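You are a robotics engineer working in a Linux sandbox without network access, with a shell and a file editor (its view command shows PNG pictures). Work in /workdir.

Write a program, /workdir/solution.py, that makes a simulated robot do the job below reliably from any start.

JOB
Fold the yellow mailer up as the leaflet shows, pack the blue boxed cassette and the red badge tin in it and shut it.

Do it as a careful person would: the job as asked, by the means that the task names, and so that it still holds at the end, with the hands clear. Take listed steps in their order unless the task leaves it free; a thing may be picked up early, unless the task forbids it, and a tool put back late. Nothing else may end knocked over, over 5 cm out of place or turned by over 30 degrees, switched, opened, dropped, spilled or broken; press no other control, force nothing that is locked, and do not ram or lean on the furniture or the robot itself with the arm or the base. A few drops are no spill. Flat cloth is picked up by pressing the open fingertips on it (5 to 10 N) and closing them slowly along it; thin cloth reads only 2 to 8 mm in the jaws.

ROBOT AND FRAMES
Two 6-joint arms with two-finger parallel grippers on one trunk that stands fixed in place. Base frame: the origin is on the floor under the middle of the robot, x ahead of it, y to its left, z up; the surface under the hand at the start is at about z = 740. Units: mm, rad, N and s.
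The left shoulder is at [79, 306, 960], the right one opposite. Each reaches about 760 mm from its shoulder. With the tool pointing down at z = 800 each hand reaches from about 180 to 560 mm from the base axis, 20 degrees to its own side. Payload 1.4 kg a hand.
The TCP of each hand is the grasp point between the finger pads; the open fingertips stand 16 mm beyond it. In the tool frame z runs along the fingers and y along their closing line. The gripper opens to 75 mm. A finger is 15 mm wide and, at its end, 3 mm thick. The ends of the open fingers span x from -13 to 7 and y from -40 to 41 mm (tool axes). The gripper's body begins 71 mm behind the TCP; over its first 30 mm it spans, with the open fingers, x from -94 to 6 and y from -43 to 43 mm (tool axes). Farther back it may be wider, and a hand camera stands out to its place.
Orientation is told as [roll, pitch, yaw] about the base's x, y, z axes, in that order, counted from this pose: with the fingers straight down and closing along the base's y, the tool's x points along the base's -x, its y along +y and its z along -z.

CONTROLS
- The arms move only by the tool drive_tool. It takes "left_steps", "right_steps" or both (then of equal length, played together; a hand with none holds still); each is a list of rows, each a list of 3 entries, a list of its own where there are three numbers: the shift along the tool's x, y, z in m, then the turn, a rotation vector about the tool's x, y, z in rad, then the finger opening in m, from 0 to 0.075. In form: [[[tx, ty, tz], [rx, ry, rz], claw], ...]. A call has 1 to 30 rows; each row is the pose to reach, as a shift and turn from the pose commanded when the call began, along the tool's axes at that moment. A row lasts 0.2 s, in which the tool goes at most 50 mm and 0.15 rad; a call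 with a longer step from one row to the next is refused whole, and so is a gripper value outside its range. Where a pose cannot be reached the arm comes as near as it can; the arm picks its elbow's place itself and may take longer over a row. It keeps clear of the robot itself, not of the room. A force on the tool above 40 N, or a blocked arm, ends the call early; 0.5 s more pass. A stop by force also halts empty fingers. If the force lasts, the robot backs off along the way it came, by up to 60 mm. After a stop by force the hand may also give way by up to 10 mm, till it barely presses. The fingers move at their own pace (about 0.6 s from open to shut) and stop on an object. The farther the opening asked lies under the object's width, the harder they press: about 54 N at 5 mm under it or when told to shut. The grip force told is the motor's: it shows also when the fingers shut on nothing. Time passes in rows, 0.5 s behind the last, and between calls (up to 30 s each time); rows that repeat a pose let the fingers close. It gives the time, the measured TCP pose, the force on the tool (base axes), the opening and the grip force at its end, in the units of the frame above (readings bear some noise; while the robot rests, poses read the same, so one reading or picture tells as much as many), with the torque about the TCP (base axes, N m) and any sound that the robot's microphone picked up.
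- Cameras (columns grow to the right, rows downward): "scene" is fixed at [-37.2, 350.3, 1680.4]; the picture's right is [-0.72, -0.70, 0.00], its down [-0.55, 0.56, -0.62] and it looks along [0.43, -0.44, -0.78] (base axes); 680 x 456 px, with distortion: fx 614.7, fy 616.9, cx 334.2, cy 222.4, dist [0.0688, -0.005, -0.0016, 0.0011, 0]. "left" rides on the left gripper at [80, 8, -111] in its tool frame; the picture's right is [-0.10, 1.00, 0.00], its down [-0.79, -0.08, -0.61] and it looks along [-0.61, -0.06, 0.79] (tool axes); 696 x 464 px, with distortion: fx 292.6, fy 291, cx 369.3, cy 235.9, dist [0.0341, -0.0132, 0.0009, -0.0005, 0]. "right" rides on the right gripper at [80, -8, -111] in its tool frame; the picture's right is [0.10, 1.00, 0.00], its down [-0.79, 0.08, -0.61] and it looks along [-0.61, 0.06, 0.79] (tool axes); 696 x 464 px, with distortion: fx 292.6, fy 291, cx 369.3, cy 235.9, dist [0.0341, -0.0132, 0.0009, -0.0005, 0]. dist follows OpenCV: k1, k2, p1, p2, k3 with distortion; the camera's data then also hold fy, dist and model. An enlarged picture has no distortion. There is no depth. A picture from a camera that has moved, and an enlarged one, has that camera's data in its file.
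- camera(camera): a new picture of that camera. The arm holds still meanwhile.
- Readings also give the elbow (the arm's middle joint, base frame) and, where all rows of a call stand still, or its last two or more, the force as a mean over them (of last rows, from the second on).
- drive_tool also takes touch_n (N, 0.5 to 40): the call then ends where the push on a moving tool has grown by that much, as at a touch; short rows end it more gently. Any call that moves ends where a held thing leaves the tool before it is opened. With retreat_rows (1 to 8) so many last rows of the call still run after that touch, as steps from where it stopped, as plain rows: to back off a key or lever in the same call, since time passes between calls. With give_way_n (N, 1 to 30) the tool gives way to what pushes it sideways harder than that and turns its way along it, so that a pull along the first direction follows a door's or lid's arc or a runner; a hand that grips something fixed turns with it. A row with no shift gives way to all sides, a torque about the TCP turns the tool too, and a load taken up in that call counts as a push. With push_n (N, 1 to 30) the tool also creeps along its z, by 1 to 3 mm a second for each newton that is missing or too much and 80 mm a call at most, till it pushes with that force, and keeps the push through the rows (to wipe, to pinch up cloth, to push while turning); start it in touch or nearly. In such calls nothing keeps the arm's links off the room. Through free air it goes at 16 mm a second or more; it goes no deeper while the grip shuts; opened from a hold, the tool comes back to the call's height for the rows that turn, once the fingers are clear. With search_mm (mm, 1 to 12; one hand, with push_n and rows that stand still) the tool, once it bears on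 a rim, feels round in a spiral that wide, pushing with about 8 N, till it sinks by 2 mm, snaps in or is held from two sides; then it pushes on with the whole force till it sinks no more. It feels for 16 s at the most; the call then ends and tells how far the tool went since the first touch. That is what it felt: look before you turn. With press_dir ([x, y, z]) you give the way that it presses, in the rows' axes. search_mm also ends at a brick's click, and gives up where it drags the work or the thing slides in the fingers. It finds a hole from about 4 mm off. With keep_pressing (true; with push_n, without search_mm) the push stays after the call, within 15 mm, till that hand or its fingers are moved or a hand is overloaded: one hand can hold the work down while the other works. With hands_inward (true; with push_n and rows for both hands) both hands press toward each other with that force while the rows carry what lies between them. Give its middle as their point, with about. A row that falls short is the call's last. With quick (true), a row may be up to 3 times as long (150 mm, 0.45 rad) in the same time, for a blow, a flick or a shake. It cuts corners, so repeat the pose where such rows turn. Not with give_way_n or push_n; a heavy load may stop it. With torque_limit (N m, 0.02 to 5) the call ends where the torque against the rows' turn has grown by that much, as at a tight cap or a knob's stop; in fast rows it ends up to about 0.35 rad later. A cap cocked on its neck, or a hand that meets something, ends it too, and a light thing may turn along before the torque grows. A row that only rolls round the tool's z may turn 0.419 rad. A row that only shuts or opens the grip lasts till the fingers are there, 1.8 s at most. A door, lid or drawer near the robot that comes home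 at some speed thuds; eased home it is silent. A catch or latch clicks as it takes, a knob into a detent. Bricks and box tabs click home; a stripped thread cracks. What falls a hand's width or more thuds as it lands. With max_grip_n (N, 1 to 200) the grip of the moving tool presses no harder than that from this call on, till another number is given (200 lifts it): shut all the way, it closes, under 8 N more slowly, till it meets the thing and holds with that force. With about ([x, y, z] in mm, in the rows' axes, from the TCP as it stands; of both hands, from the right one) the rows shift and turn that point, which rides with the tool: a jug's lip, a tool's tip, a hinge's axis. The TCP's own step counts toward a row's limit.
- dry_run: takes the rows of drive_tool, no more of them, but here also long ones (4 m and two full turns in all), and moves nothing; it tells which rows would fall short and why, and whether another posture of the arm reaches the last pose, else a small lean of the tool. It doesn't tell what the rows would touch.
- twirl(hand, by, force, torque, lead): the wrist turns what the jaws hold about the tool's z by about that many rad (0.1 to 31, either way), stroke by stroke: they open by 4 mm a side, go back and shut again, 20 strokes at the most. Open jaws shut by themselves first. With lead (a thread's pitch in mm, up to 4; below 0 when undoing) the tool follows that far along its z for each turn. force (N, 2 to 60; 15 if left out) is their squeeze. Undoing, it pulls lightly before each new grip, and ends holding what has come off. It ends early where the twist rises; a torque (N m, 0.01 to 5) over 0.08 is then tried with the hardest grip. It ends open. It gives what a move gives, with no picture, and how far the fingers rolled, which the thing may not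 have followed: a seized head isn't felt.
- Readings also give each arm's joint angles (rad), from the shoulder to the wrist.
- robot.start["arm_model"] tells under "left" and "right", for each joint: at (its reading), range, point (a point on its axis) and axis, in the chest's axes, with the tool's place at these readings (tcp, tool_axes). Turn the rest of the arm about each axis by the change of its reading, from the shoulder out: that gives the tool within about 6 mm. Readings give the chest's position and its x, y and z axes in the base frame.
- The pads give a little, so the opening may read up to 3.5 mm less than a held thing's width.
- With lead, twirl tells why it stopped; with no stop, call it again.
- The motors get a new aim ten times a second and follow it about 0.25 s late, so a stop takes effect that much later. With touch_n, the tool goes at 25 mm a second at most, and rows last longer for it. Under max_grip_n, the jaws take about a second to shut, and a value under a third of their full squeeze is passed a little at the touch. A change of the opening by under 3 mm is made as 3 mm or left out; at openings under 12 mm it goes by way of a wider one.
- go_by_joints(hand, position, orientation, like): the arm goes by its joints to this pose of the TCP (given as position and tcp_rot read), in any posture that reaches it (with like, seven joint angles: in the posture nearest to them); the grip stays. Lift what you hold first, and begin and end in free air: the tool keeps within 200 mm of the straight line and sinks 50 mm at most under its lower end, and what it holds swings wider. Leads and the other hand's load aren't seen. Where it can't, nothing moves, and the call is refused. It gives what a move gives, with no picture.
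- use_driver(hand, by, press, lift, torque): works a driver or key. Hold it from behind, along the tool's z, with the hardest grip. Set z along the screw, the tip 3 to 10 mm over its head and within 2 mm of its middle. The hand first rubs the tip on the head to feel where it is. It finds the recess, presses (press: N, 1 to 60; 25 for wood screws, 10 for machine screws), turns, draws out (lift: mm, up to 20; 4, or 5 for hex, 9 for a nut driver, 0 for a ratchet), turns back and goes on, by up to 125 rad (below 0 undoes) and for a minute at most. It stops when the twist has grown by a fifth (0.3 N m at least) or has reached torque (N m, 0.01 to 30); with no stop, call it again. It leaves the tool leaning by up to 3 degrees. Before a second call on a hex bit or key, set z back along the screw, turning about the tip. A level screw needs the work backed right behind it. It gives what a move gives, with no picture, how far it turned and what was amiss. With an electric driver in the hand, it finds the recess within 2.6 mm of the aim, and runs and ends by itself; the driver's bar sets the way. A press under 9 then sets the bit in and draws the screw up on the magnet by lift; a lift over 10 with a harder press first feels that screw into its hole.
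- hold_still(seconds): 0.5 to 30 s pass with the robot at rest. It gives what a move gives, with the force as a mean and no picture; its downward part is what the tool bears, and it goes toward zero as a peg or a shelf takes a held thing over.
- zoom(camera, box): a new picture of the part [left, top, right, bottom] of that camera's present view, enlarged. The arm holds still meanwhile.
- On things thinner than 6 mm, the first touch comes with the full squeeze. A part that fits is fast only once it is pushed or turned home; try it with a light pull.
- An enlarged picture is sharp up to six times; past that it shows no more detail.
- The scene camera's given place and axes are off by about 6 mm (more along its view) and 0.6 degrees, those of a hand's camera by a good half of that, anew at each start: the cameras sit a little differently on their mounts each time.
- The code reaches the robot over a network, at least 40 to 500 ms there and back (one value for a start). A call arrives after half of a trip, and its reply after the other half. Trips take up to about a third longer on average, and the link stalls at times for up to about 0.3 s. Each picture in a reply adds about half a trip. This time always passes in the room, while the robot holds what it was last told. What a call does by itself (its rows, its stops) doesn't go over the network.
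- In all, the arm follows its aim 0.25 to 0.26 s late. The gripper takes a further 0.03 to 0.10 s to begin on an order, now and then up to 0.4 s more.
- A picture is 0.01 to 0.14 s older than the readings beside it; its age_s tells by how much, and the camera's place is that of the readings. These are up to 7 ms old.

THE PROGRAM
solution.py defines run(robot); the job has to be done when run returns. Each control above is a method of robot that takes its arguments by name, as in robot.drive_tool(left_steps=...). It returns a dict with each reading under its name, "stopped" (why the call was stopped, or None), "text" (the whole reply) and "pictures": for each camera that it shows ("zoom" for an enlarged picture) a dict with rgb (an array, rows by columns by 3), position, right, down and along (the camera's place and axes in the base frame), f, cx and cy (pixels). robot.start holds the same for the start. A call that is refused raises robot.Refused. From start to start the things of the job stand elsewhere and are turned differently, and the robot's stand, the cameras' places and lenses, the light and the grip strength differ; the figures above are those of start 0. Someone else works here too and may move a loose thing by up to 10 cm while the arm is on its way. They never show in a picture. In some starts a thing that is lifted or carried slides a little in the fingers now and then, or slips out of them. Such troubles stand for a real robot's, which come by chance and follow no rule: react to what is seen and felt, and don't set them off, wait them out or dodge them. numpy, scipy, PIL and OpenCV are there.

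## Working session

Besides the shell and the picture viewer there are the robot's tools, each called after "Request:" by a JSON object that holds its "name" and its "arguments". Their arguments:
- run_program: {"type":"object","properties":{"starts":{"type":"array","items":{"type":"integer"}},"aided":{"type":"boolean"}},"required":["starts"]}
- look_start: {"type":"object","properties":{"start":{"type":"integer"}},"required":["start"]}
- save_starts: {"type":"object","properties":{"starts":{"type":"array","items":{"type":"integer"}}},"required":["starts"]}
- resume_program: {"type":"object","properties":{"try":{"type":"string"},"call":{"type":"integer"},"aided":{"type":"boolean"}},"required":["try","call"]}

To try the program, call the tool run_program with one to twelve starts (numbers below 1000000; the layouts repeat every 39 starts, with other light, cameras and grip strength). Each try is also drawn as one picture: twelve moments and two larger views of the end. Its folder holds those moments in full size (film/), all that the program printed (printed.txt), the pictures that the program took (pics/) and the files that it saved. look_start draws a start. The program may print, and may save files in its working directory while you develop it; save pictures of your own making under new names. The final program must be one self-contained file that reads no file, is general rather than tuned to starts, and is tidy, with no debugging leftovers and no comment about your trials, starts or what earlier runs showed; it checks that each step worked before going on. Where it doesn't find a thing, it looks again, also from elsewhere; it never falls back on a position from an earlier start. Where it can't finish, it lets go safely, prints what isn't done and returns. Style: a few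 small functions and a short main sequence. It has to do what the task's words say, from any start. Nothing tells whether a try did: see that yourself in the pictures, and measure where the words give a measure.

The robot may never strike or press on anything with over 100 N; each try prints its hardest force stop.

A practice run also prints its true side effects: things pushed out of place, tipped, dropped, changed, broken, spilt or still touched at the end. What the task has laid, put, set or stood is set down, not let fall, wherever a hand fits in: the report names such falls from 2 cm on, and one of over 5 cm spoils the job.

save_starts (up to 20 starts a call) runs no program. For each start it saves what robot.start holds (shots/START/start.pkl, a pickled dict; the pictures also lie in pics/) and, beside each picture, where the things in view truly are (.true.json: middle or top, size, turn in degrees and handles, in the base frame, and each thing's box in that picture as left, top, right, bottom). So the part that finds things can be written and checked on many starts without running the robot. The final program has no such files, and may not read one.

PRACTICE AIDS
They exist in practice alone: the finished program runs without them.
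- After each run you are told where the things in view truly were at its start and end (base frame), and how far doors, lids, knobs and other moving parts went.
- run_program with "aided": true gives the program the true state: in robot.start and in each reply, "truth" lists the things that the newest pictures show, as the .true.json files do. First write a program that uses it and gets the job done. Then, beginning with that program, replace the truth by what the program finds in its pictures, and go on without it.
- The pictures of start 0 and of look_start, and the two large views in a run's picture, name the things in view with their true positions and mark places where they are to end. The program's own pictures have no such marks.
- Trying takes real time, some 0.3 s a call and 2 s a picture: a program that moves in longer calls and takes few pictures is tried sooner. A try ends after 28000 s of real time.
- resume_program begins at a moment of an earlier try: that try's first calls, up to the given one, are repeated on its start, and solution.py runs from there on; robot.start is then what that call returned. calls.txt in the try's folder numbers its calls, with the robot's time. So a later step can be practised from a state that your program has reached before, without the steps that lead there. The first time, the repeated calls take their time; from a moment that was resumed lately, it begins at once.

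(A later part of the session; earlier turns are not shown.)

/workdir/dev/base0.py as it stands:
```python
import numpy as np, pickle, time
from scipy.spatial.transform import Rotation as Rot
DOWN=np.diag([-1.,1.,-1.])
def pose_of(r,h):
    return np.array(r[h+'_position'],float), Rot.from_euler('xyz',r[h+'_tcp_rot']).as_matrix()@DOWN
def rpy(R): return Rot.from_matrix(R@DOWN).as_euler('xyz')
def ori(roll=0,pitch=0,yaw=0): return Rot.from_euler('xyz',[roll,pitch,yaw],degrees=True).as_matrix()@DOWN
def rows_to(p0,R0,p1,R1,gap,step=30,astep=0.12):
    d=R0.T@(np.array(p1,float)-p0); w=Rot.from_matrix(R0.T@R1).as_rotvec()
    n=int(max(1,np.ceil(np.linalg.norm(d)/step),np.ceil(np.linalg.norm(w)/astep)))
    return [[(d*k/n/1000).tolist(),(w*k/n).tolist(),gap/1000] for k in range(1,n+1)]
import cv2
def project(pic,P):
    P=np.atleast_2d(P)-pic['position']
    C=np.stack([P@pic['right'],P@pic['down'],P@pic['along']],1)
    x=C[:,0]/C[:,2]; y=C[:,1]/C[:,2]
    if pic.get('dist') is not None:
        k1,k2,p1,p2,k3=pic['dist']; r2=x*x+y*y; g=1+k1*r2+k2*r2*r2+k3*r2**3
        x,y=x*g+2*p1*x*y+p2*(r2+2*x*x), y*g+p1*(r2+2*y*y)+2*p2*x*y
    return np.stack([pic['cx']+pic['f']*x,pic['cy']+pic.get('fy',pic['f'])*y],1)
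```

Request:
{"name": "run_program", "arguments": {"starts": [2]}}

```text
start 2: the program ran to its end; ended at 28 s after 20 calls; force stops 0; side effects: none; picture: runs/004_start2/film.png
truly, at the start (base frame, mm): yellow mailer middle [376.0, 76.0, 741.0], turned -71.0 degrees; blue boxed cassette middle [451.0, 380.0, 783.0], turned -90.0 degrees; yellow mailer inside top [380.0, 77.0, 743.0], turned -71.0 degrees; red badge tin middle [403.0, -278.0, 749.0], turned 153.0 degrees; yellow mailer left front ear middle [264.0, 148.0, 741.0], turned to -0.0 degrees (shut 90.0, open 0.0); yellow mailer left outer wall middle [339.0, 184.0, 741.0], turned to -0.0 degrees (shut 90.0, open 0.0); yellow mailer left wall top middle [329.0, 216.0, 741.0], turned to 0.0 degrees (shut 90.0, open 0.0); yellow mailer left inner wall middle [318.0, 248.0, 741.0], turned to 0.0 degrees (shut 90.0, open 0.0); yellow mailer front wall middle [296.0, 49.0, 741.0], turned to 0.0 degrees (shut 90.0, open 0.0); yellow mailer left back ear middle [422.0, 201.0, 741.0], turned to 0.0 degrees (shut 90.0, open 0.0); yellow mailer right front ear middle [330.0, -49.0, 741.0], turned to -0.0 degrees (shut 90.0, open 0.0); yellow mailer back wall middle [456.0, 103.0, 741.0], turned to -0.0 degrees (shut 90.0, open 0.0); yellow mailer right outer wall middle [412.0, -32.0, 741.0], turned to -0.0 degrees (shut 90.0, open 0.0); yellow mailer right wall top middle [423.0, -64.0, 741.0], turned to 0.0 degrees (shut 90.0, open 0.0); yellow mailer left lid wing middle [505.0, 219.0, 741.0], turned to 0.0 degrees (shut 90.0, open 0.0); yellow mailer right inner wall middle [433.0, -96.0, 741.0], turned to 0.0 degrees (shut 90.0, open 0.0)
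truly, at the end (base frame, mm): yellow mailer middle [376.0, 76.0, 741.0], turned -71.0 degrees; blue boxed cassette middle [451.0, 380.0, 783.0], turned -90.0 degrees; yellow mailer inside top [380.0, 77.0, 743.0], turned -71.0 degrees; red badge tin middle [403.0, -278.0, 749.0], turned 153.0 degrees; yellow mailer right inner wall middle [433.0, -96.0, 741.0], turned to 0.0 degrees (shut 90.0, open 0.0); yellow mailer right wall top middle [423.0, -64.0, 741.0], turned to 0.0 degrees (shut 90.0, open 0.0); yellow mailer right outer wall middle [412.0, -32.0, 741.0], turned to -0.0 degrees (shut 90.0, open 0.0); yellow mailer right back ear middle [488.0, 4.0, 741.0], turned to 0.0 degrees (shut 90.0, open 0.0); cassette stand middle [451.0, 380.0, 750.0], turned -90.0 degrees; yellow mailer right front ear middle [330.0, -49.0, 741.0], turned to -0.0 degrees (shut 90.0, open 0.0); yellow mailer left inner wall middle [318.0, 248.0, 741.0], turned to 0.0 degrees (shut 90.0, open 0.0); yellow mailer left wall top middle [329.0, 216.0, 741.0], turned to 0.0 degrees (shut 90.0, open 0.0); yellow mailer right lid wing middle [565.0, 40.0, 741.0], turned to 0.0 degrees (shut 90.0, open 0.0); yellow mailer left outer wall middle [339.0, 184.0, 741.0], turned to -0.0 degrees (shut 90.0, open 0.0); yellow mailer left back ear middle [422.0, 201.0, 741.0], turned to 0.0 degrees (shut 90.0, open 0.0); yellow mailer back wall middle [456.0, 103.0, 741.0], turned to -0.0 degrees (shut 90.0, open 0.0)
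truly, parts that move: yellow mailer left front ear turns from 90 (shut) to 0 (open) degrees: -0 at the start, -0 to -0 on the way, -0 at the end; yellow mailer left outer wall turns from 90 (shut) to 0 (open) degrees: -0 at the start, -0 to -0 on the way, -0 at the end; yellow mailer left wall top turns from 90 (shut) to 0 (open) degrees: 0 at the start, 0 to 0 on the way, 0 at the end; yellow mailer left inner wall turns from 90 (shut) to 0 (open) degrees: 0 at the start, 0 to 0 on the way, 0 at the end; yellow mailer front wall turns from 90 (shut) to 0 (open) degrees: 0 at the start, 0 to 0 on the way, 0 at the end; yellow mailer left back ear turns from 90 (shut) to 0 (open) degrees: 0 at the start, 0 to 0 on the way, 0 at the end; yellow mailer right front ear turns from 90 (shut) to 0 (open) degrees: -0 at the start, -0 to -0 on the way, -0 at the end; yellow mailer back wall turns from 90 (shut) to 0 (open) degrees: -0 at the start, -0 to -0 on the way, -0 at the end
(array([299.9, 400.6, 999.8]), array([[-0.999948  ,  0.01000381, -0.0019799 ],
       [ 0.00999981,  0.99994796,  0.0020199 ],
       [ 0.002     ,  0.00199999, -0.999996  ]])) None
(array([ 481.1, -170.5,  963.3]), array([[ 0.10362606, -0.00505766,  0.99460347],
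       [ 0.82333063,  0.5614712 , -0.0829263 ],
       [-0.55802179,  0.82748082,  0.06234718]])) None
(array([ 479.6, -170.3,  962. ]), array([[ 1.05625156e-01, -4.82855394e-04,  9.94405900e-01],
       [ 8.25878993e-01,  5.57023977e-01, -8.74538612e-02],
       [-5.53865701e-01,  8.30496271e-01,  5.92345246e-02]])) None
(array([ 480.5, -170.1,  959.8]), array([[-0.00390893,  0.10258183,  0.99471689],
       [-0.57514394,  0.81350288, -0.08615397],
       [-0.81804289, -0.57244216,  0.0558194 ]])) None
(array([ 480.5, -168.4,  961.9]), array([[ 0.07807105,  0.06866711,  0.99458018],
       [ 0.20357398,  0.97550691, -0.08333011],
       [-0.97594188,  0.20897631,  0.06218001]])) None
(array([ 479.5, -170.4,  960.6]), array([[-0.06861294,  0.06850307,  0.9952887 ],
       [-0.98144825,  0.17439411, -0.07966189],
       [-0.17902957, -0.98229019,  0.05526652]])) None
(array([ 481.2, -169.9,  963.8]), array([[-0.09746268,  0.019338  ,  0.99505129],
       [-0.97337164, -0.21028706, -0.09125246],
       [ 0.20748176, -0.97744841,  0.0393182 ]])) None
```

```bash
cd /workdir; ls runs/004_start2; cat > /tmp/g.py <<'EOF'
import sys; sys.path.insert(0,'dev')
from base0 import *
log=pickle.load(open('runs/004_start2/log.pkl','rb'))
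ims=[]
for k,(r,pic) in enumerate(log):
    p,R=pose_of(r,'right')
    im=(255*(pic['rgb']/255.)**0.6).astype(np.uint8).copy()
    def line(a,b,c):
        u=project(pic,np.array([p+R@a,p+R@b])); cv2.line(im,tuple(np.round(u[0]).astype(int)),tuple(np.round(u[1]).astype(int)),c,1)
    side=k in (2,)
    for z in [16,0,-20,-40,-60,-80,-100,-120]:
        if k in(2,): line([-100,0,z],[20,0,z],(0,255,0))
        elif k in (0,1,5): line([0,-80,z],[0,80,z],(0,255,0))
    if k==2:
        for x in range(-100,21,20): line([x,0,16],[x,0,-120],(0,255,255) if x else (255,0,0))
    elif k in (0,1,5):
        for y in range(-80,81,20): line([0,y,16],[0,y,-120],(0,255,255) if y else (255,0,0))
    ims.append(im)
M=np.vstack([np.hstack(ims[i:i+2]) for i in (0,2,4)])
cv2.imwrite('/tmp/m.png',M[...,::-1])
EOF
python3 /tmp/g.py
```

```text
calls.txt
film
film.png
log.pkl
pics
printed.txt
solution.py
```

View /tmp/m.png

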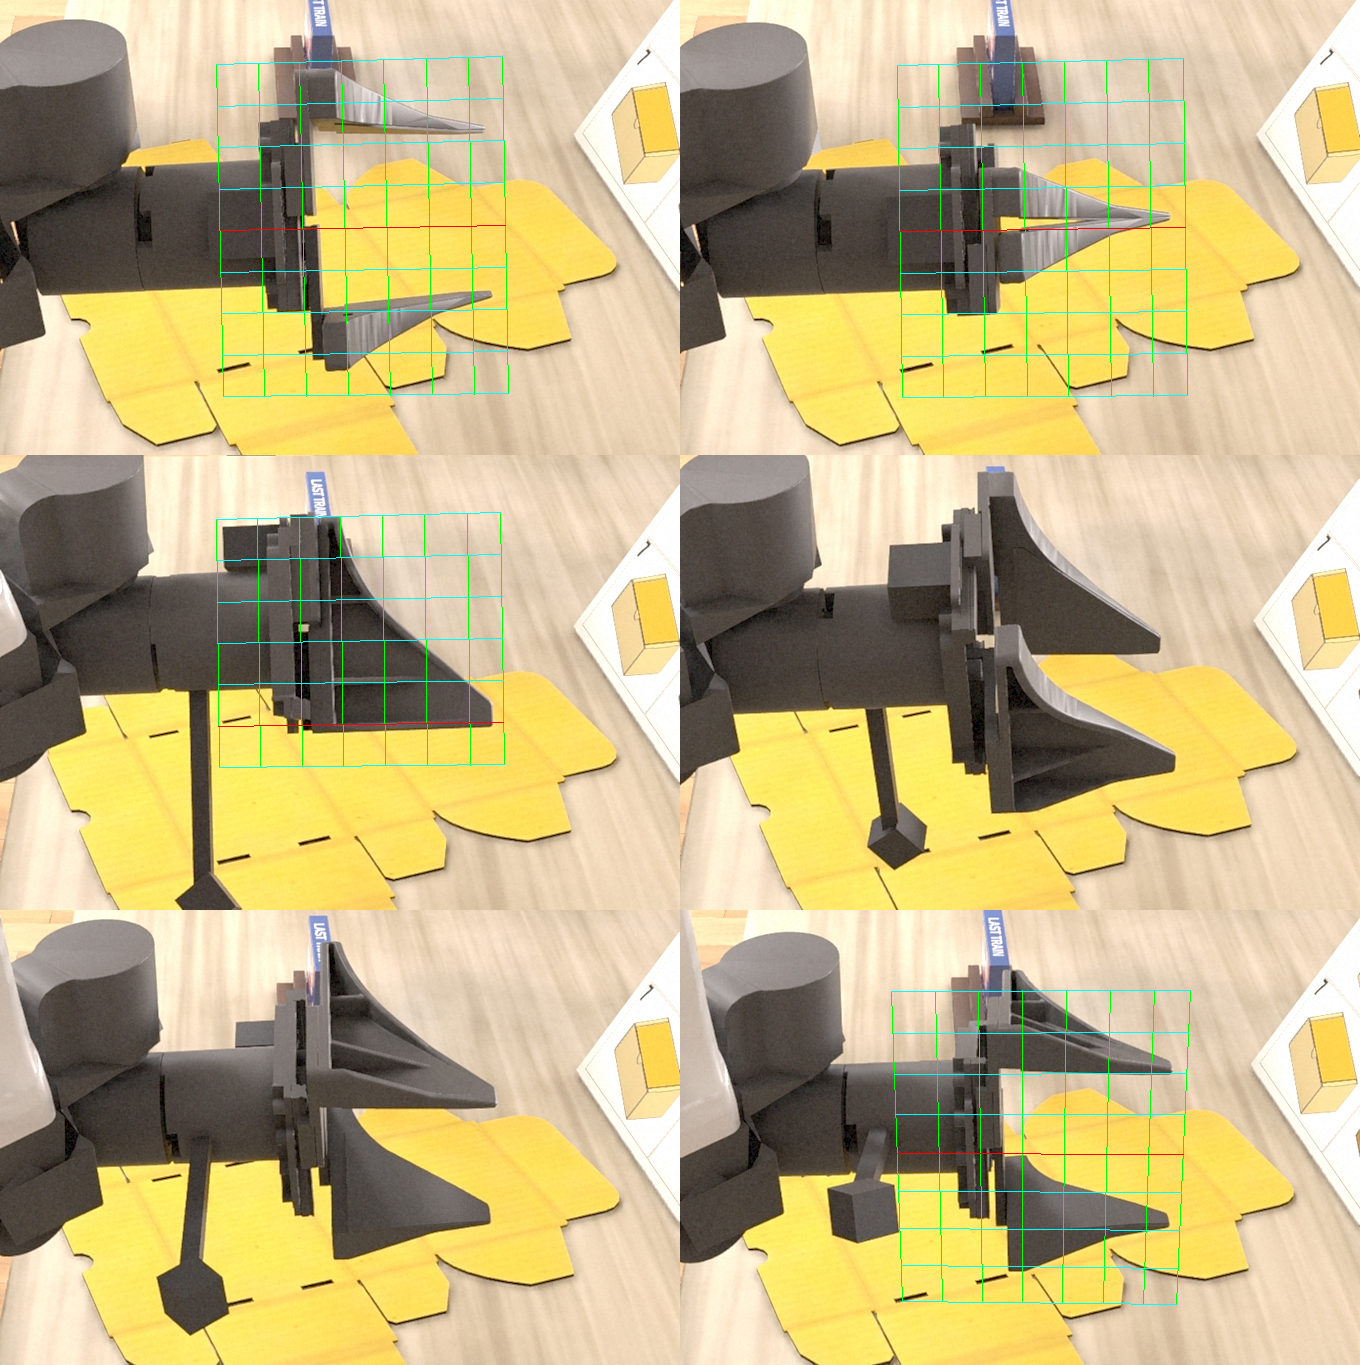

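```bash
cd /workdir; cat dev/base0.py > solution.py; cat >> solution.py <<'EOF'
def run(robot):
    r=robot.start; log=[]
    sc=r['pictures']['scene']
    T={t['name']:t for t in r['truth']}
    m=T['yellow mailer']; a=np.radians(m['yaw']); c=np.array(m['centre'])
    Rm=Rot.from_euler('z',a).as_matrix()
    def zoomat(x,y,s):
        u,v=project(sc,c+Rm@[x,y,0])[0]
        z=robot.zoom(camera='scene',box=[int(u-s*1.5),int(v-s),int(u+s*1.5),int(v+s)])
        log.append((c,Rm,z['pictures']['zoom']))
    zoomat(0,60,100); zoomat(140,-30,45); zoomat(70,170,45)
    pickle.dump(log,open('log.pkl','wb'))
EOF
cat > dev/rect.py <<'EOF'
import sys; sys.path.insert(0,'dev')
from base0 import *
def rectify(pic,c,Rm,x0,x1,y0,y1,s,z=1.4):
    X,Y=np.meshgrid(np.arange(x0,x1,1/s),np.arange(y1,y0,-1/s))
    P=np.stack([X.ravel(),Y.ravel(),0*X.ravel()+z],1)@Rm.T+c
    u=project(pic,P).astype(np.float32)
    return cv2.remap(pic['rgb'],u[:,0].reshape(X.shape),u[:,1].reshape(X.shape),cv2.INTER_CUBIC)
EOF
```

```text
(no output)
```

Request:
{"name": "run_program", "arguments": {"starts": [10], "aided": true}}

```text
start 10: the program ran to its end; ended at 1 s after 3 calls; force stops 0; side effects: none; picture: runs/005_start10/film.png
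truly, at the start (base frame, mm): yellow mailer middle [455.0, -43.0, 741.0], turned -44.0 degrees; blue boxed cassette middle [530.0, 365.0, 783.0], turned -88.0 degrees; yellow mailer inside top [458.0, -40.0, 743.0], turned -44.0 degrees; red badge tin middle [460.0, -258.0, 749.0], turned 168.0 degrees; cassette stand middle [530.0, 365.0, 750.0], turned -88.0 degrees; yellow mailer right front ear middle [471.0, -175.0, 741.0], turned to -0.0 degrees (shut 90.0, open 0.0)
truly, at the end (base frame, mm): yellow mailer middle [455.0, -43.0, 741.0], turned -44.0 degrees; blue boxed cassette middle [530.0, 365.0, 783.0], turned -88.0 degrees; yellow mailer inside top [458.0, -40.0, 743.0], turned -44.0 degrees; red badge tin middle [460.0, -258.0, 749.0], turned 168.0 degrees; cassette stand middle [530.0, 365.0, 750.0], turned -88.0 degrees; yellow mailer right front ear middle [471.0, -175.0, 741.0], turned to -0.0 degrees (shut 90.0, open 0.0)
truly, parts that move: yellow mailer right front ear turns from 90 (shut) to 0 (open) degrees: -0 at the start, -0 to -0 on the way, -0 at the end
```

```bash
cd /workdir; cat > /tmp/g.py <<'EOF'
import sys; sys.path.insert(0,'dev')
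from rect import *
log=pickle.load(open('runs/005_start10/log.pkl','rb'))
def grid(im,x0,x1,y0,y1,s,st=20):
    im=im.copy()
    for x in range(int(np.ceil(x0/st))*st,x1,st):
        cv2.line(im,(int((x-x0)*s),0),(int((x-x0)*s),im.shape[0]),(0,0,255),1); cv2.putText(im,str(x),(int((x-x0)*s)+2,12),0,0.4,(255,255,255))
    for y in range(int(np.ceil(y0/st))*st,y1,st):
        cv2.line(im,(0,int((y1-y)*s)),(im.shape[1],int((y1-y)*s)),(0,0,255),1); cv2.putText(im,str(y),(2,int((y1-y)*s)-2),0,0.4,(255,255,255))
    return im
c,Rm,pic=log[0]
b=(-240,240,-140,300,2.8)
im=rectify(pic,c,Rm,*b)
cv2.imwrite('/tmp/m.png',cv2.addWeighted(im,0.7,grid(im,*b),0.3,0)[...,::-1])
EOF
python3 /tmp/g.py
```

```text
(no output)
```

View /tmp/m.png

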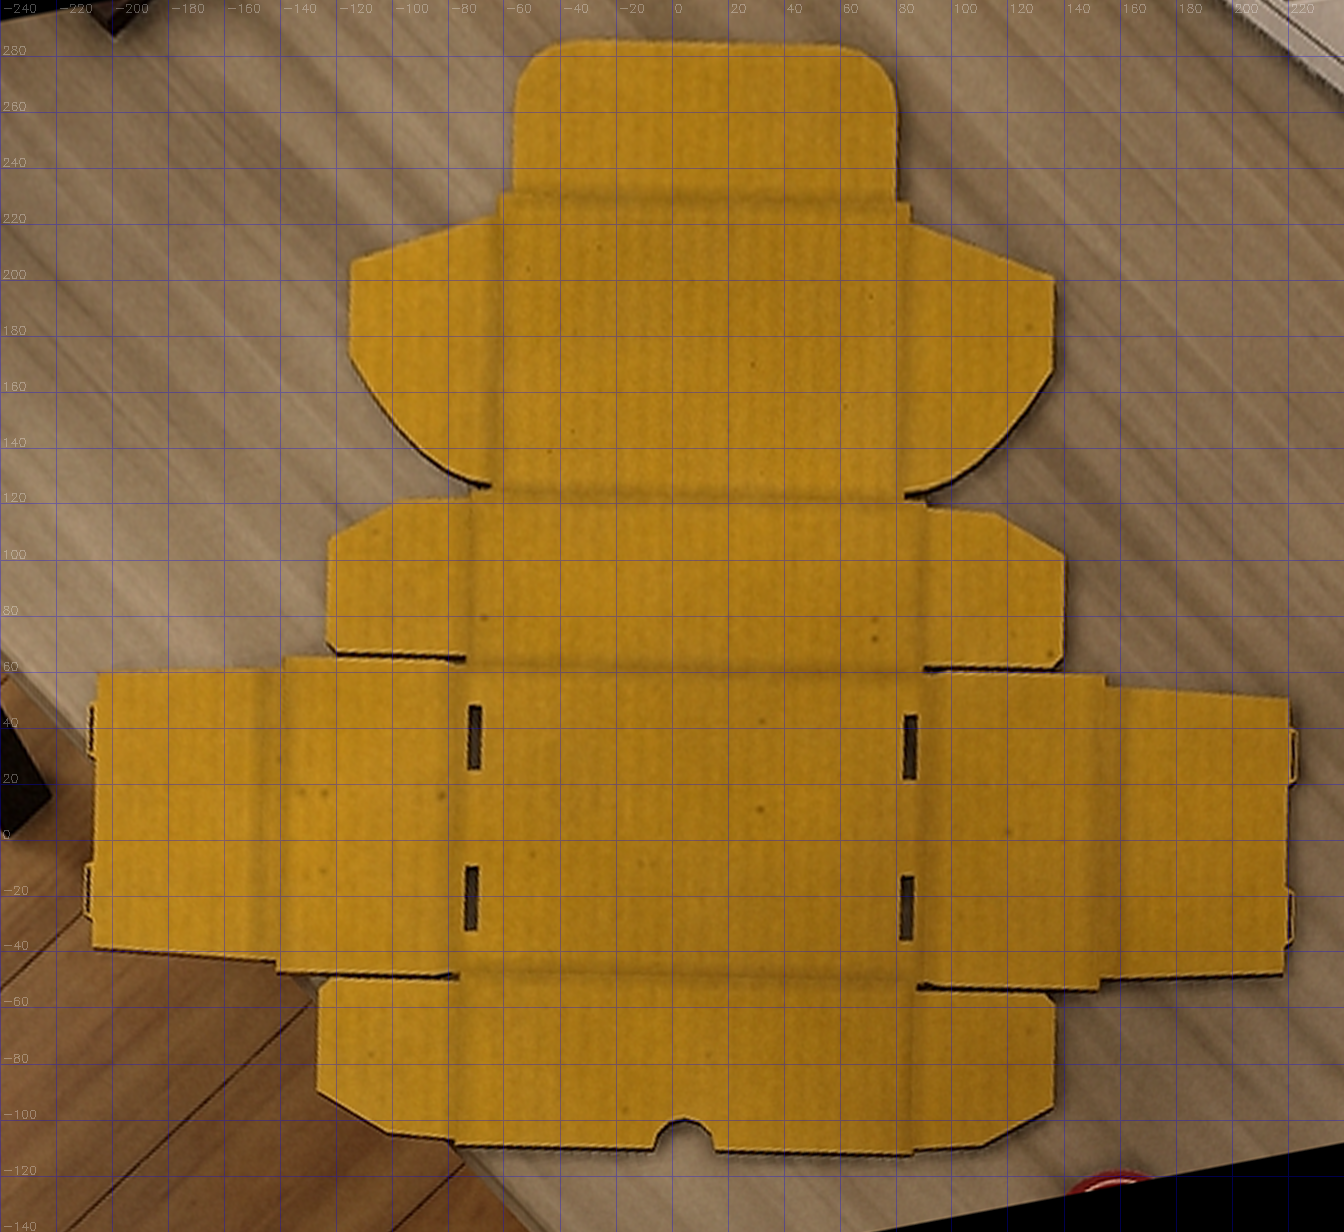

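```bash
cd /workdir; cat > /tmp/g.py <<'EOF'
import sys; sys.path.insert(0,'dev')
from rect import *
from scipy.optimize import least_squares
from scipy.ndimage import map_coordinates, gaussian_filter
log=pickle.load(open('runs/005_start10/log.pkl','rb'))
c,Rm,pic=log[0]
b=(-240,240,-140,300,4)
im=rectify(pic,c,Rm,*b).astype(float)
Y=gaussian_filter((im[...,0]+im[...,1])/2-im[...,2],1.5)
def samp(x,y): return map_coordinates(Y,[(300-y)*4,(x+240)*4],order=1)
X,Yy=np.meshgrid(np.arange(0,225,1.),np.arange(-125,280,1.))
def warp(q,x,y):
    a=q[2]; d=1+q[3]*x*1e-4
    x=x/d;y=y/d
    x=x+q[4]*y
    return q[0]+np.cos(a)*x-np.sin(a)*y, q[1]+np.sin(a)*x+np.cos(a)*y
def res(q):
    q=[q[0],6.0,q[1],q[2],q[3]]
    return (np.clip(samp(*warp(q,X,Yy)),30,100)-np.clip(samp(*warp(q,-X,Yy)),30,100)).ravel()
s=least_squares(res,[7,-0.023,0,0],loss='soft_l1',f_scale=5,x_scale=[1,.01,.1,.01]); q=[s.x[0],6.0,*s.x[1:]]; print(q)
S=5
x0,x1,y0,y1=-10,225,-125,290
Xg,Yg=np.meshgrid(np.arange(x0,x1,1/S),np.arange(y1,y0,-1/S))
def col(x,y): return np.stack([map_coordinates(im[...,k],[(300-y)*4,(x+240)*4],order=1) for k in range(3)],-1)
A=col(*warp(q,Xg,Yg))
Ym=((A[...,0]+A[...,1])/2-A[...,2])
m=(Ym>65).astype(np.uint8)
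cs,_=cv2.findContours(m,cv2.RETR_LIST,cv2.CHAIN_APPROX_NONE)
for cc in cs:
    if len(cc)>100:
        ap=cv2.approxPolyDP(cc,2.5,True)[:,0]
        print([(round(x0+u/S,1),round(y1-v/S,1)) for u,v in ap.tolist()])
G=A.sum(-1)
pr=gaussian_filter(G[:,int(30*S):int(70*S)].mean(1),3); 
from scipy.signal import find_peaks
print('creases y',y1-find_peaks(-pr,prominence=8)[0]/S)
pr=gaussian_filter(G[int(280*S):int(300*S)].mean(0),3); print('creases x',x0+find_peaks(-pr,prominence=8)[0]/S)
EOF
python3 /tmp/g.py
```

```text
[np.float64(6.50160223617581), 6.0, np.float64(-0.021969536213940804), np.float64(0.07483068945897695), np.float64(-0.0009790111004857258)]
[(76.0, -16.6), (79.6, -16.6), (80.6, -17.6), (80.6, -39.2), (79.4, -40.4), (75.6, -40.2), (75.0, -39.4), (75.0, -18.4)]
[(78.6, 41.0), (80.2, 40.2), (80.6, 18.4), (79.4, 17.0), (75.2, 17.8), (75.2, 39.6), (76.2, 40.6)]
[(-10.0, 279.6), (-10.0, -112.4), (-9.8, -111.0), (-5.4, -106.4), (0.4, -105.0), (4.4, -106.0), (7.6, -108.2), (9.8, -110.8), (11.0, -115.8), (13.0, -116.4), (78.4, -116.4), (81.0, -116.0), (83.0, -113.8), (90.0, -114.0), (106.2, -112.4), (131.2, -98.2), (131.4, -62.0), (127.6, -58.2), (82.4, -58.4), (81.8, -57.8), (82.4, -55.0), (85.4, -54.4), (92.6, -56.2), (100.6, -55.6), (106.0, -56.2), (118.0, -55.6), (144.8, -56.2), (146.8, -55.6), (147.4, -52.4), (148.8, -51.6), (209.0, -49.0), (213.0, -47.8), (213.0, -39.8), (215.6, -37.0), (214.0, -35.8), (214.2, -22.6), (215.4, -19.6), (213.4, -17.4), (213.2, 18.0), (215.8, 20.6), (214.8, 20.8), (214.0, 22.4), (214.6, 27.0), (214.0, 34.8), (215.2, 38.0), (213.4, 40.2), (213.2, 48.4), (212.0, 49.6), (162.4, 52.2), (148.6, 52.2), (147.4, 53.4), (147.0, 56.0), (145.0, 56.8), (122.2, 56.8), (118.4, 56.2), (91.4, 56.6), (85.6, 55.0), (81.8, 56.2), (82.4, 58.6), (126.2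, 58.4), (128.2, 59.0), (132.0, 63.4), (132.0, 96.6), (130.8, 99.6), (106.6, 113.6), (83.2, 114.6), (80.6, 117.0), (74.6, 117.0), (73.6, 118.2), (74.4, 120.0), (82.0, 121.4), (89.6, 124.4), (99.0, 130.8), (110.4, 142.4), (122.8, 159.8), (126.0, 165.4), (125.8, 198.0), (123.0, 199.8), (75.8, 216.0), (74.6, 217.0), (73.8, 222.6), (72.8, 223.6), (69.6, 224.0), (68.6, 225.6), (68.8, 253.6), (67.2, 264.6), (62.6, 272.4), (57.0, 276.6), (52.6, 278.4), (42.4, 279.8)]
creases y [ 280.2  268.   223.4  196.   117.4   55.6  -53.8 -117.2]
creases x [ 11.8  20.6  43.4  59.4  83.8  96.6 119.4 134.2 152.4 163.  178.  193.8
 202.  214.2]
```

```bash
cd /workdir
cat > dev/kin.py <<'EOF'
import numpy as np
from scipy.spatial.transform import Rotation as Rot
J=[0,1,3,4,5,6]
class Kin:
    def __init__(s,m,chest):
        s.at=np.array(m['at'])[J]; s.rng=np.array(m['range'])[J]
        s.pt=np.array(m['point'])[J]+chest; ax=np.array(m['axis'])[J]; s.ax=ax/np.linalg.norm(ax,axis=1)[:,None]
        s.p=np.array(m['tcp'])+chest
        s.R=Rot.from_matrix(np.array(m['tool_axes']).T).as_matrix()
    def fk(s,q,full=False):
        R=np.eye(3); t=np.zeros(3); A=[];P=[]
        Rs=Rot.from_rotvec(s.ax*(q-s.at)[:,None]).as_matrix()
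        for i in range(6):
            A.append(R@s.ax[i]); P.append(R@s.pt[i]+t)
            t=t+R@(s.pt[i]-Rs[i]@s.pt[i]); R=R@Rs[i]
        p=R@s.p+t
        if full: return p,R@s.R,np.array(A),np.array(P)
        return p,R@s.R
    def ik(s,p,R,q0=None,it=40):
        q=(s.at if q0 is None else q0).copy()
        for i in range(it):
            pc,Rc,A,P=s.fk(q,True)
            e=np.r_[(p-pc)/200,Rot.from_matrix(R@Rc.T).as_rotvec()]
            if np.abs(e).max()<1e-4: break
            Jm=np.vstack([np.cross(A,pc-P).T/200,A.T])
            dq=np.linalg.solve(Jm.T@Jm+1e-3*np.eye(6),Jm.T@e)
            q=np.clip(q+dq*min(1,0.4/np.abs(dq).max()),s.rng[:,0],s.rng[:,1])
        return q,np.abs(e).max()
EOF
cat > /tmp/g.py <<'EOF'
import sys; sys.path.insert(0,'dev')
from base0 import *
from kin import *
st=pickle.load(open('shots/3/start.pkl','rb'))
for h in ['left','right']:
    print(st['arm_model'][h]['tool_axes'], pose_of(st,h))
    K=Kin(st['arm_model'][h],np.array(st['chest position']))
    print(K.fk(np.array(st[h+'_joint angles'])[J]))
K=Kin(st['arm_model']['right'],np.array(st['chest position']))
log=pickle.load(open('runs/004_start2/log.pkl','rb'))
for r,_ in log:
    p,R=K.fk(np.array(r['right_joint angles'])[J]); p1,R1=pose_of(r,'right')
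    print(np.round(p-p1,1),np.round(Rot.from_matrix(R@R1.T).as_rotvec(),4))
EOF
python3 /tmp/g.py
```

```text
[[-1.0, 0.0083, -0.0026], [0.0084, 0.9999, -0.0098], [0.0025, -0.0098, -0.9999]] (array([ 287.4,  170. , 1017.3]), array([[-0.9999575 ,  0.00902133,  0.0019008 ],
       [ 0.00899986,  0.99989881, -0.01101733],
       [-0.002     , -0.01099976, -0.9999375 ]]))
(array([ 287.32988785,  170.36772797, 1016.60665482]), array([[-0.99996609,  0.00798172,  0.00202709],
       [ 0.00796441,  0.99993294, -0.00840687],
       [-0.00209406, -0.00839044, -0.99996261]]))
[[-0.9999, -0.0108, 0.0004], [-0.0108, 0.9999, 0.0118], [-0.0005, 0.0118, -0.9999]] (array([ 264.3,  -65.3, 1003.1]), array([[-9.99939501e-01, -1.09989862e-02, -1.31994170e-04],
       [-1.09997782e-02,  9.99867506e-01,  1.19989860e-02],
       [-1.35525272e-20,  1.19997120e-02, -9.99928001e-01]]))
(array([ 264.35443051,  -65.20579517, 1003.17859941]), array([[-9.99948392e-01, -1.01466519e-02, -5.08961558e-04],
       [-1.01518989e-02,  9.99880448e-01,  1.16631036e-02],
       [ 3.90559258e-04,  1.16676686e-02, -9.99931854e-01]]))
[0.  0.1 0.5] [ 0.0019 -0.0013  0.0001]
[ 0.  -0.  -0.5] [ 0.0005 -0.0004 -0.0003]
[ 0.1  0.3 -0. ] [ 0.0011 -0.0005  0.0011]
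[0.  0.1 0.6] [-0.0006 -0.0012  0.0001]
[-0.1  0.3 -0.1] [-0.0003 -0.0001  0.0004]
[-0.2  0.4 -0.1] [-0.001   0.0004  0.0006]
```

```bash
cd /workdir; cat dev/base0.py dev/kin.py > solution.py; cat >> solution.py <<'EOF'
def run(robot):
    r=robot.start; log=[]
    T={t['name']:t for t in r['truth']}
    m=T['yellow mailer']; a=np.radians(m['yaw']); c=np.array(m['centre'])
    cmd={h:pose_of(r,h) for h in ('left','right')}
    K={h:Kin(r['arm_model'][h],np.array(r['chest position'])) for h in cmd}
    def go(h,p,R,gap=75):
        nonlocal r
        rows=rows_to(*cmd[h],p,R,gap,40,0.14)
        rows=(rows+rows[-1:]*2)[:30]
        r=robot.drive_tool(**{h+'_steps':rows}); cmd[h]=(np.array(p,float),R)
        if r['stopped']: print(r['stopped'])
    rng=np.random.default_rng(0)
    for h,sg in (('right',-1),('left',1)):
        o='left' if h=='right' else 'right'
        go(o,[300,-sg*400,980],ori())
        go(h,[c[0],c[1]+sg*80,900],ori())
        n=0
        while n<22:
            p=c+[rng.uniform(-80,60),sg*rng.uniform(-40,160),rng.uniform(40,140)]
            R=Rot.from_euler('xy',[sg*rng.uniform(-50,15),rng.uniform(-35,20)],degrees=True).as_matrix()@ori(0,0,-sg*rng.uniform(-40,130))
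            q,e=K[h].ik(p,R)
            if e>1e-3 or np.min(np.minimum(q-K[h].rng[:,0],K[h].rng[:,1]-q))<0.15: continue
            cam=p+R@[80,0,-111]; d=R@[-0.4,0,0.92]
            if cam[2]<800 or d[2]>-0.5 or (p+R@[-95,0,-60])[2]<790: continue
            hit=cam+d*(741-cam[2])/d[2]
            if np.linalg.norm(hit-c-[30,0,0])>120: continue
            if Rot.from_matrix(R@cmd[h][1].T).magnitude()>1.5: continue
            go(h,p,R); n+=1
            pic=robot.camera(camera=h)['pictures'][h]
            log.append(dict(h=h,r=r,pic=pic,cmd=cmd[h]))
        go(h,[c[0]-50,c[1]+sg*150,950],ori())
    pickle.dump((robot.start,log),open('log.pkl','wb'))
EOF
```

```text
(no output)
```

Request:
{"name": "run_program", "arguments": {"starts": [3,14,6], "aided": true}}

```text
start 3: the program ran to its end; ended at 125 s after 94 calls; force stops 0; side effects: none; picture: runs/006_start3/film.png
truly, at the start (base frame, mm): yellow mailer middle [367.0, 29.0, 741.0], turned -87.0 degrees; blue boxed cassette middle [410.0, 371.0, 783.0], turned -91.0 degrees; yellow mailer inside top [371.0, 29.0, 743.0], turned -87.0 degrees; red badge tin middle [366.0, -248.0, 749.0], turned -176.0 degrees; yellow mailer right front ear middle [289.0, -79.0, 741.0], turned to -0.0 degrees (shut 90.0, open 0.0); yellow mailer front wall middle [283.0, 25.0, 741.0], turned to 0.0 degrees (shut 90.0, open 0.0); yellow mailer left front ear middle [279.0, 128.0, 741.0], turned to -0.0 degrees (shut 90.0, open 0.0); yellow mailer right outer wall middle [372.0, -85.0, 741.0], turned to -0.0 degrees (shut 90.0, open 0.0); yellow mailer left wall top middle [360.0, 176.0, 741.0], turned to 0.0 degrees (shut 90.0, open 0.0); yellow mailer right wall top middle [374.0,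 -119.0, 741.0], turned to 0.0 degrees (shut 90.0, open 0.0); yellow mailer left inner wall middle [358.0, 210.0, 741.0], turned to 0.0 degrees (shut 90.0, open 0.0); yellow mailer left outer wall middle [361.0, 143.0, 741.0], turned to -0.0 degrees (shut 90.0, open 0.0); yellow mailer right inner wall middle [376.0, -152.0, 741.0], turned to 0.0 degrees (shut 90.0, open 0.0); yellow mailer left back ear middle [445.0, 136.0, 741.0], turned to 0.0 degrees (shut 90.0, open 0.0); yellow mailer right back ear middle [455.0, -71.0, 741.0], turned to 0.0 degrees (shut 90.0, open 0.0); yellow mailer back wall middle [451.0, 33.0, 741.0], turned to -0.0 degrees (shut 90.0, open 0.0)
truly, at the end (base frame, mm): yellow mailer middle [375.0, 22.0, 742.0], turned -88.0 degrees; blue boxed cassette middle [410.0, 371.0, 783.0], turned -91.0 degrees; yellow mailer inside top [379.0, 22.0, 743.0], turned -88.0 degrees; red badge tin middle [366.0, -248.0, 749.0], turned -176.0 degrees; yellow mailer left wall top middle [371.0, 169.0, 742.0], turned to 0.2 degrees (shut 90.0, open 0.0); yellow mailer left inner wall middle [370.0, 203.0, 742.0], turned to -0.0 degrees (shut 90.0, open 0.0); yellow mailer left front ear middle [289.0, 123.0, 742.0], turned to 0.0 degrees (shut 90.0, open 0.0); yellow mailer left outer wall middle [372.0, 136.0, 742.0], turned to -0.0 degrees (shut 90.0, open 0.0); yellow mailer left back ear middle [455.0, 128.0, 742.0], turned to 0.0 degrees (shut 90.0, open 0.0); yellow mailer front wall middle [291.0, 19.0, 742.0], turned to 0.0 degrees (shut 90.0, open 0.0); cassette stand middle [410.0, 371.0, 750.0], turned -91.0 degrees; yellow mailer back wall middle [460.0, 24.0, 742.0], turned to -0.0 degrees (shut 90.0, open 0.0); yellow mailer left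 lid wing middle [540.0, 121.0, 742.0], turned to 0.0 degrees (shut 90.0, open 0.0); yellow mailer right front ear middle [295.0, -84.0, 742.0], turned to 0.0 degrees (shut 90.0, open 0.0); yellow mailer lid middle [543.0, 26.0, 741.0], turned to 0.0 degrees (shut 90.0, open 0.0); yellow mailer right inner wall middle [380.0, -159.0, 742.0], turned to -0.0 degrees (shut 90.0, open 0.0)
truly, parts that move: yellow mailer right front ear turns from 90 (shut) to 0 (open) degrees: -0 at the start, -0 to -0 on the way, 0 at the end; yellow mailer front wall turns from 90 (shut) to 0 (open) degrees: 0 at the start, 0 to 0 on the way, 0 at the end; yellow mailer left front ear turns from 90 (shut) to 0 (open) degrees: -0 at the start, -0 to -0 on the way, 0 at the end; yellow mailer right outer wall turns from 90 (shut) to 0 (open) degrees: -0 at the start, -0 to -0 on the way, 0 at the end; yellow mailer left wall top turns from 90 (shut) to 0 (open) degrees: 0 at the start, 0 to 0.2 on the way, 0.2 at the end; yellow mailer right wall top turns from 90 (shut) to 0 (open) degrees: 0 at the start, 0 to 0 on the way, 0 at the end; yellow mailer left inner wall turns from 90 (shut) to 0 (open) degrees: 0 at the start, 0 to 0 on the way, -0 at the end; yellow mailer left outer wall turns from 90 (shut) to 0 (open) degrees: -0 at the start, -0 to -0 on the way, -0 at the end

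start 14: the program ran to its end; ended at 131 s after 94 calls; force stops 0; side effects: none; picture: runs/006_start14/film.png
truly, at the start (base frame, mm): yellow mailer middle [394.0, -43.0, 741.0], turned -81.0 degrees; blue boxed cassette middle [457.0, 252.0, 783.0], turned -89.0 degrees; yellow mailer inside top [398.0, -42.0, 743.0], turned -81.0 degrees; red badge tin middle [470.0, -392.0, 749.0], turned -168.0 degrees; yellow mailer left inner wall middle [367.0, 136.0, 741.0], turned to 0.0 degrees (shut 90.0, open 0.0); yellow mailer left wall top middle [372.0, 103.0, 741.0], turned to 0.0 degrees (shut 90.0, open 0.0); yellow mailer left front ear middle [296.0, 47.0, 741.0], turned to -0.0 degrees (shut 90.0, open 0.0); yellow mailer left outer wall middle [377.0, 70.0, 741.0], turned to -0.0 degrees (shut 90.0, open 0.0); yellow mailer left back ear middle [460.0, 72.0, 741.0], turned to 0.0 degrees (shut 90.0, open 0.0); yellow mailer front wall middle [311.0, -56.0, 741.0], turned to 0.0 degrees (shut 90.0, open 0.0); yellow mailer right front ear middle [327.0, -158.0, 741.0], turned to -0.0 degrees (shut 90.0, open 0.0); cassette stand middle [457.0, 252.0, 750.0], turned -89.0 degrees; yellow mailer right outer wall middle [411.0, -156.0, 741.0], turned to -0.0 degrees (shut 90.0, open 0.0); yellow mailer back wall middle [478.0, -30.0, 741.0], turned to -0.0 degrees (shut 90.0, open 0.0); yellow mailer right wall top middle [416.0, -189.0, 741.0], turned to 0.0 degrees (shut 90.0, open 0.0); yellow mailer right inner wall middle [421.0, -222.0, 741.0], turned to 0.0 degrees (shut 90.0, open 0.0)
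truly, at the end (base frame, mm): yellow mailer middle [397.0, -47.0, 742.0], turned -82.0 degrees; blue boxed cassette middle [457.0, 252.0, 783.0], turned -89.0 degrees; yellow mailer inside top [401.0, -46.0, 743.0], turned -82.0 degrees; red badge tin middle [470.0, -392.0, 749.0], turned -168.0 degrees; yellow mailer left wall top middle [376.0, 100.0, 742.0], turned to 0.2 degrees (shut 90.0, open 0.0); yellow mailer left inner wall middle [371.0, 133.0, 742.0], turned to -0.0 degrees (shut 90.0, open 0.0); yellow mailer left outer wall middle [381.0, 66.0, 742.0], turned to 0.0 degrees (shut 90.0, open 0.0); yellow mailer left front ear middle [300.0, 44.0, 742.0], turned to 0.0 degrees (shut 90.0, open 0.0); yellow mailer left back ear middle [464.0, 68.0, 742.0], turned to 0.0 degrees (shut 90.0, open 0.0); yellow mailer front wall middle [314.0, -59.0, 742.0], turned to 0.0 degrees (shut 90.0, open 0.0); cassette stand middle [457.0, 252.0, 750.0], turned -89.0 degrees; yellow mailer back wall middle [481.0, -34.0, 742.0], turned to -0.0 degrees (shut 90.0, open 0.0); yellow mailer left lid wing middle [550.0, 71.0, 742.0], turned to 0.0 degrees (shut 90.0, open 0.0); yellow mailer right inner wall middle [424.0, -226.0, 742.0], turned to 0.0 degrees (shut 90.0, open 0.0); yellow mailer lid middle [563.0, -22.0, 742.0], turned to -0.0 degrees (shut 90.0, open 0.0); yellow mailer right front ear middle [330.0, -161.0, 742.0], turned to 0.0 degrees (shut 90.0, open 0.0)
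truly, parts that move: yellow mailer left inner wall turns from 90 (shut) to 0 (open) degrees: 0 at the start, 0 to 0 on the way, -0 at the end; yellow mailer left wall top turns from 90 (shut) to 0 (open) degrees: 0 at the start, 0 to 0.2 on the way, 0.2 at the end; yellow mailer left front ear turns from 90 (shut) to 0 (open) degrees: -0 at the start, -0 to -0 on the way, 0 at the end; yellow mailer left outer wall turns from 90 (shut) to 0 (open) degrees: -0 at the start, -0 to -0 on the way, 0 at the end; yellow mailer left back ear turns from 90 (shut) to 0 (open) degrees: 0 at the start, 0 to 0 on the way, 0 at the end; yellow mailer front wall turns from 90 (shut) to 0 (open) degrees: 0 at the start, 0 to 0 on the way, 0 at the end; yellow mailer right front ear turns from 90 (shut) to 0 (open) degrees: -0 at the start, -0 to -0 on the way, 0 at the end; yellow mailer right outer wall turns from 90 (shut) to 0 (open) degrees: -0 at the start, -0 to -0 on the way, -0 at the end

start 6: the program ran to its end; ended at 129 s after 94 calls; force stops 0; side effects: none; picture: runs/006_start6/film.png
truly, at the start (base frame, mm): yellow mailer middle [462.0, -41.0, 741.0], turned -73.0 degrees; blue boxed cassette middle [520.0, 282.0, 783.0], turned -92.0 degrees; yellow mailer inside top [466.0, -40.0, 743.0], turned -73.0 degrees; red badge tin middle [484.0, -416.0, 749.0], turned -170.0 degrees; cassette stand middle [520.0, 282.0, 750.0], turned -92.0 degrees; yellow mailer left inner wall middle [410.0, 132.0, 741.0], turned to 0.0 degrees (shut 90.0, open 0.0); yellow mailer left wall top middle [419.0, 100.0, 741.0], turned to 0.0 degrees (shut 90.0, open 0.0)
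truly, at the end (base frame, mm): yellow mailer middle [462.0, -41.0, 741.0], turned -73.0 degrees; blue boxed cassette middle [520.0, 282.0, 783.0], turned -92.0 degrees; yellow mailer inside top [466.0, -40.0, 743.0], turned -73.0 degrees; red badge tin middle [484.0, -416.0, 749.0], turned -170.0 degrees; yellow mailer left inner wall middle [410.0, 132.0, 741.0], turned to 0.0 degrees (shut 90.0, open 0.0); yellow mailer left wall top middle [419.0, 100.0, 741.0], turned to 0.0 degrees (shut 90.0, open 0.0); yellow mailer left outer wall middle [429.0, 68.0, 741.0], turned to -0.0 degrees (shut 90.0, open 0.0); yellow mailer left front ear middle [352.0, 34.0, 741.0], turned to -0.0 degrees (shut 90.0, open 0.0); yellow mailer left back ear middle [512.0, 82.0, 741.0], turned to 0.0 degrees (shut 90.0, open 0.0); cassette stand middle [520.0, 282.0, 750.0], turned -92.0 degrees; yellow mailer front wall middle [382.0, -66.0, 741.0], turned to 0.0 degrees (shut 90.0, open 0.0); yellow mailer left lid wing middle [595.0, 98.0, 741.0], turned to 0.0 degrees (shut 90.0, open 0.0); yellow mailer back wall middle [543.0, -17.0, 741.0], turned to -0.0 degrees (shut 90.0, open 0.0); yellow mailer lid middle [622.0, 7.0, 741.0], turned to -0.0 degrees (shut 90.0, open 0.0); yellow mailer right front ear middle [413.0, -165.0, 741.0], turned to -0.0 degrees (shut 90.0, open 0.0); yellow mailer right outer wall middle [495.0, -150.0, 741.0], turned to -0.0 degrees (shut 90.0, open 0.0)
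truly, parts that move: yellow mailer left inner wall turns from 90 (shut) to 0 (open) degrees: 0 at the start, 0 to 0 on the way, 0 at the end; yellow mailer left wall top turns from 90 (shut) to 0 (open) degrees: 0 at the start, 0 to 0 on the way, 0 at the end; yellow mailer left outer wall turns from 90 (shut) to 0 (open) degrees: -0 at the start, -0 to -0 on the way, -0 at the end; yellow mailer left front ear turns from 90 (shut) to 0 (open) degrees: -0 at the start, -0 to -0 on the way, -0 at the end; yellow mailer right outer wall turns from 90 (shut) to 0 (open) degrees: -0 at the start, -0 to -0 on the way, -0 at the end; yellow mailer right front ear turns from 90 (shut) to 0 (open) degrees: -0 at the start, -0 to -0 on the way, -0 at the end; yellow mailer right wall top turns from 90 (shut) to 0 (open) degrees: 0 at the start, 0 to 0 on the way, 0 at the end; yellow mailer front wall turns from 90 (shut) to 0 (open) degrees: 0 at the start, 0 to 0 on the way, 0 at the end
```

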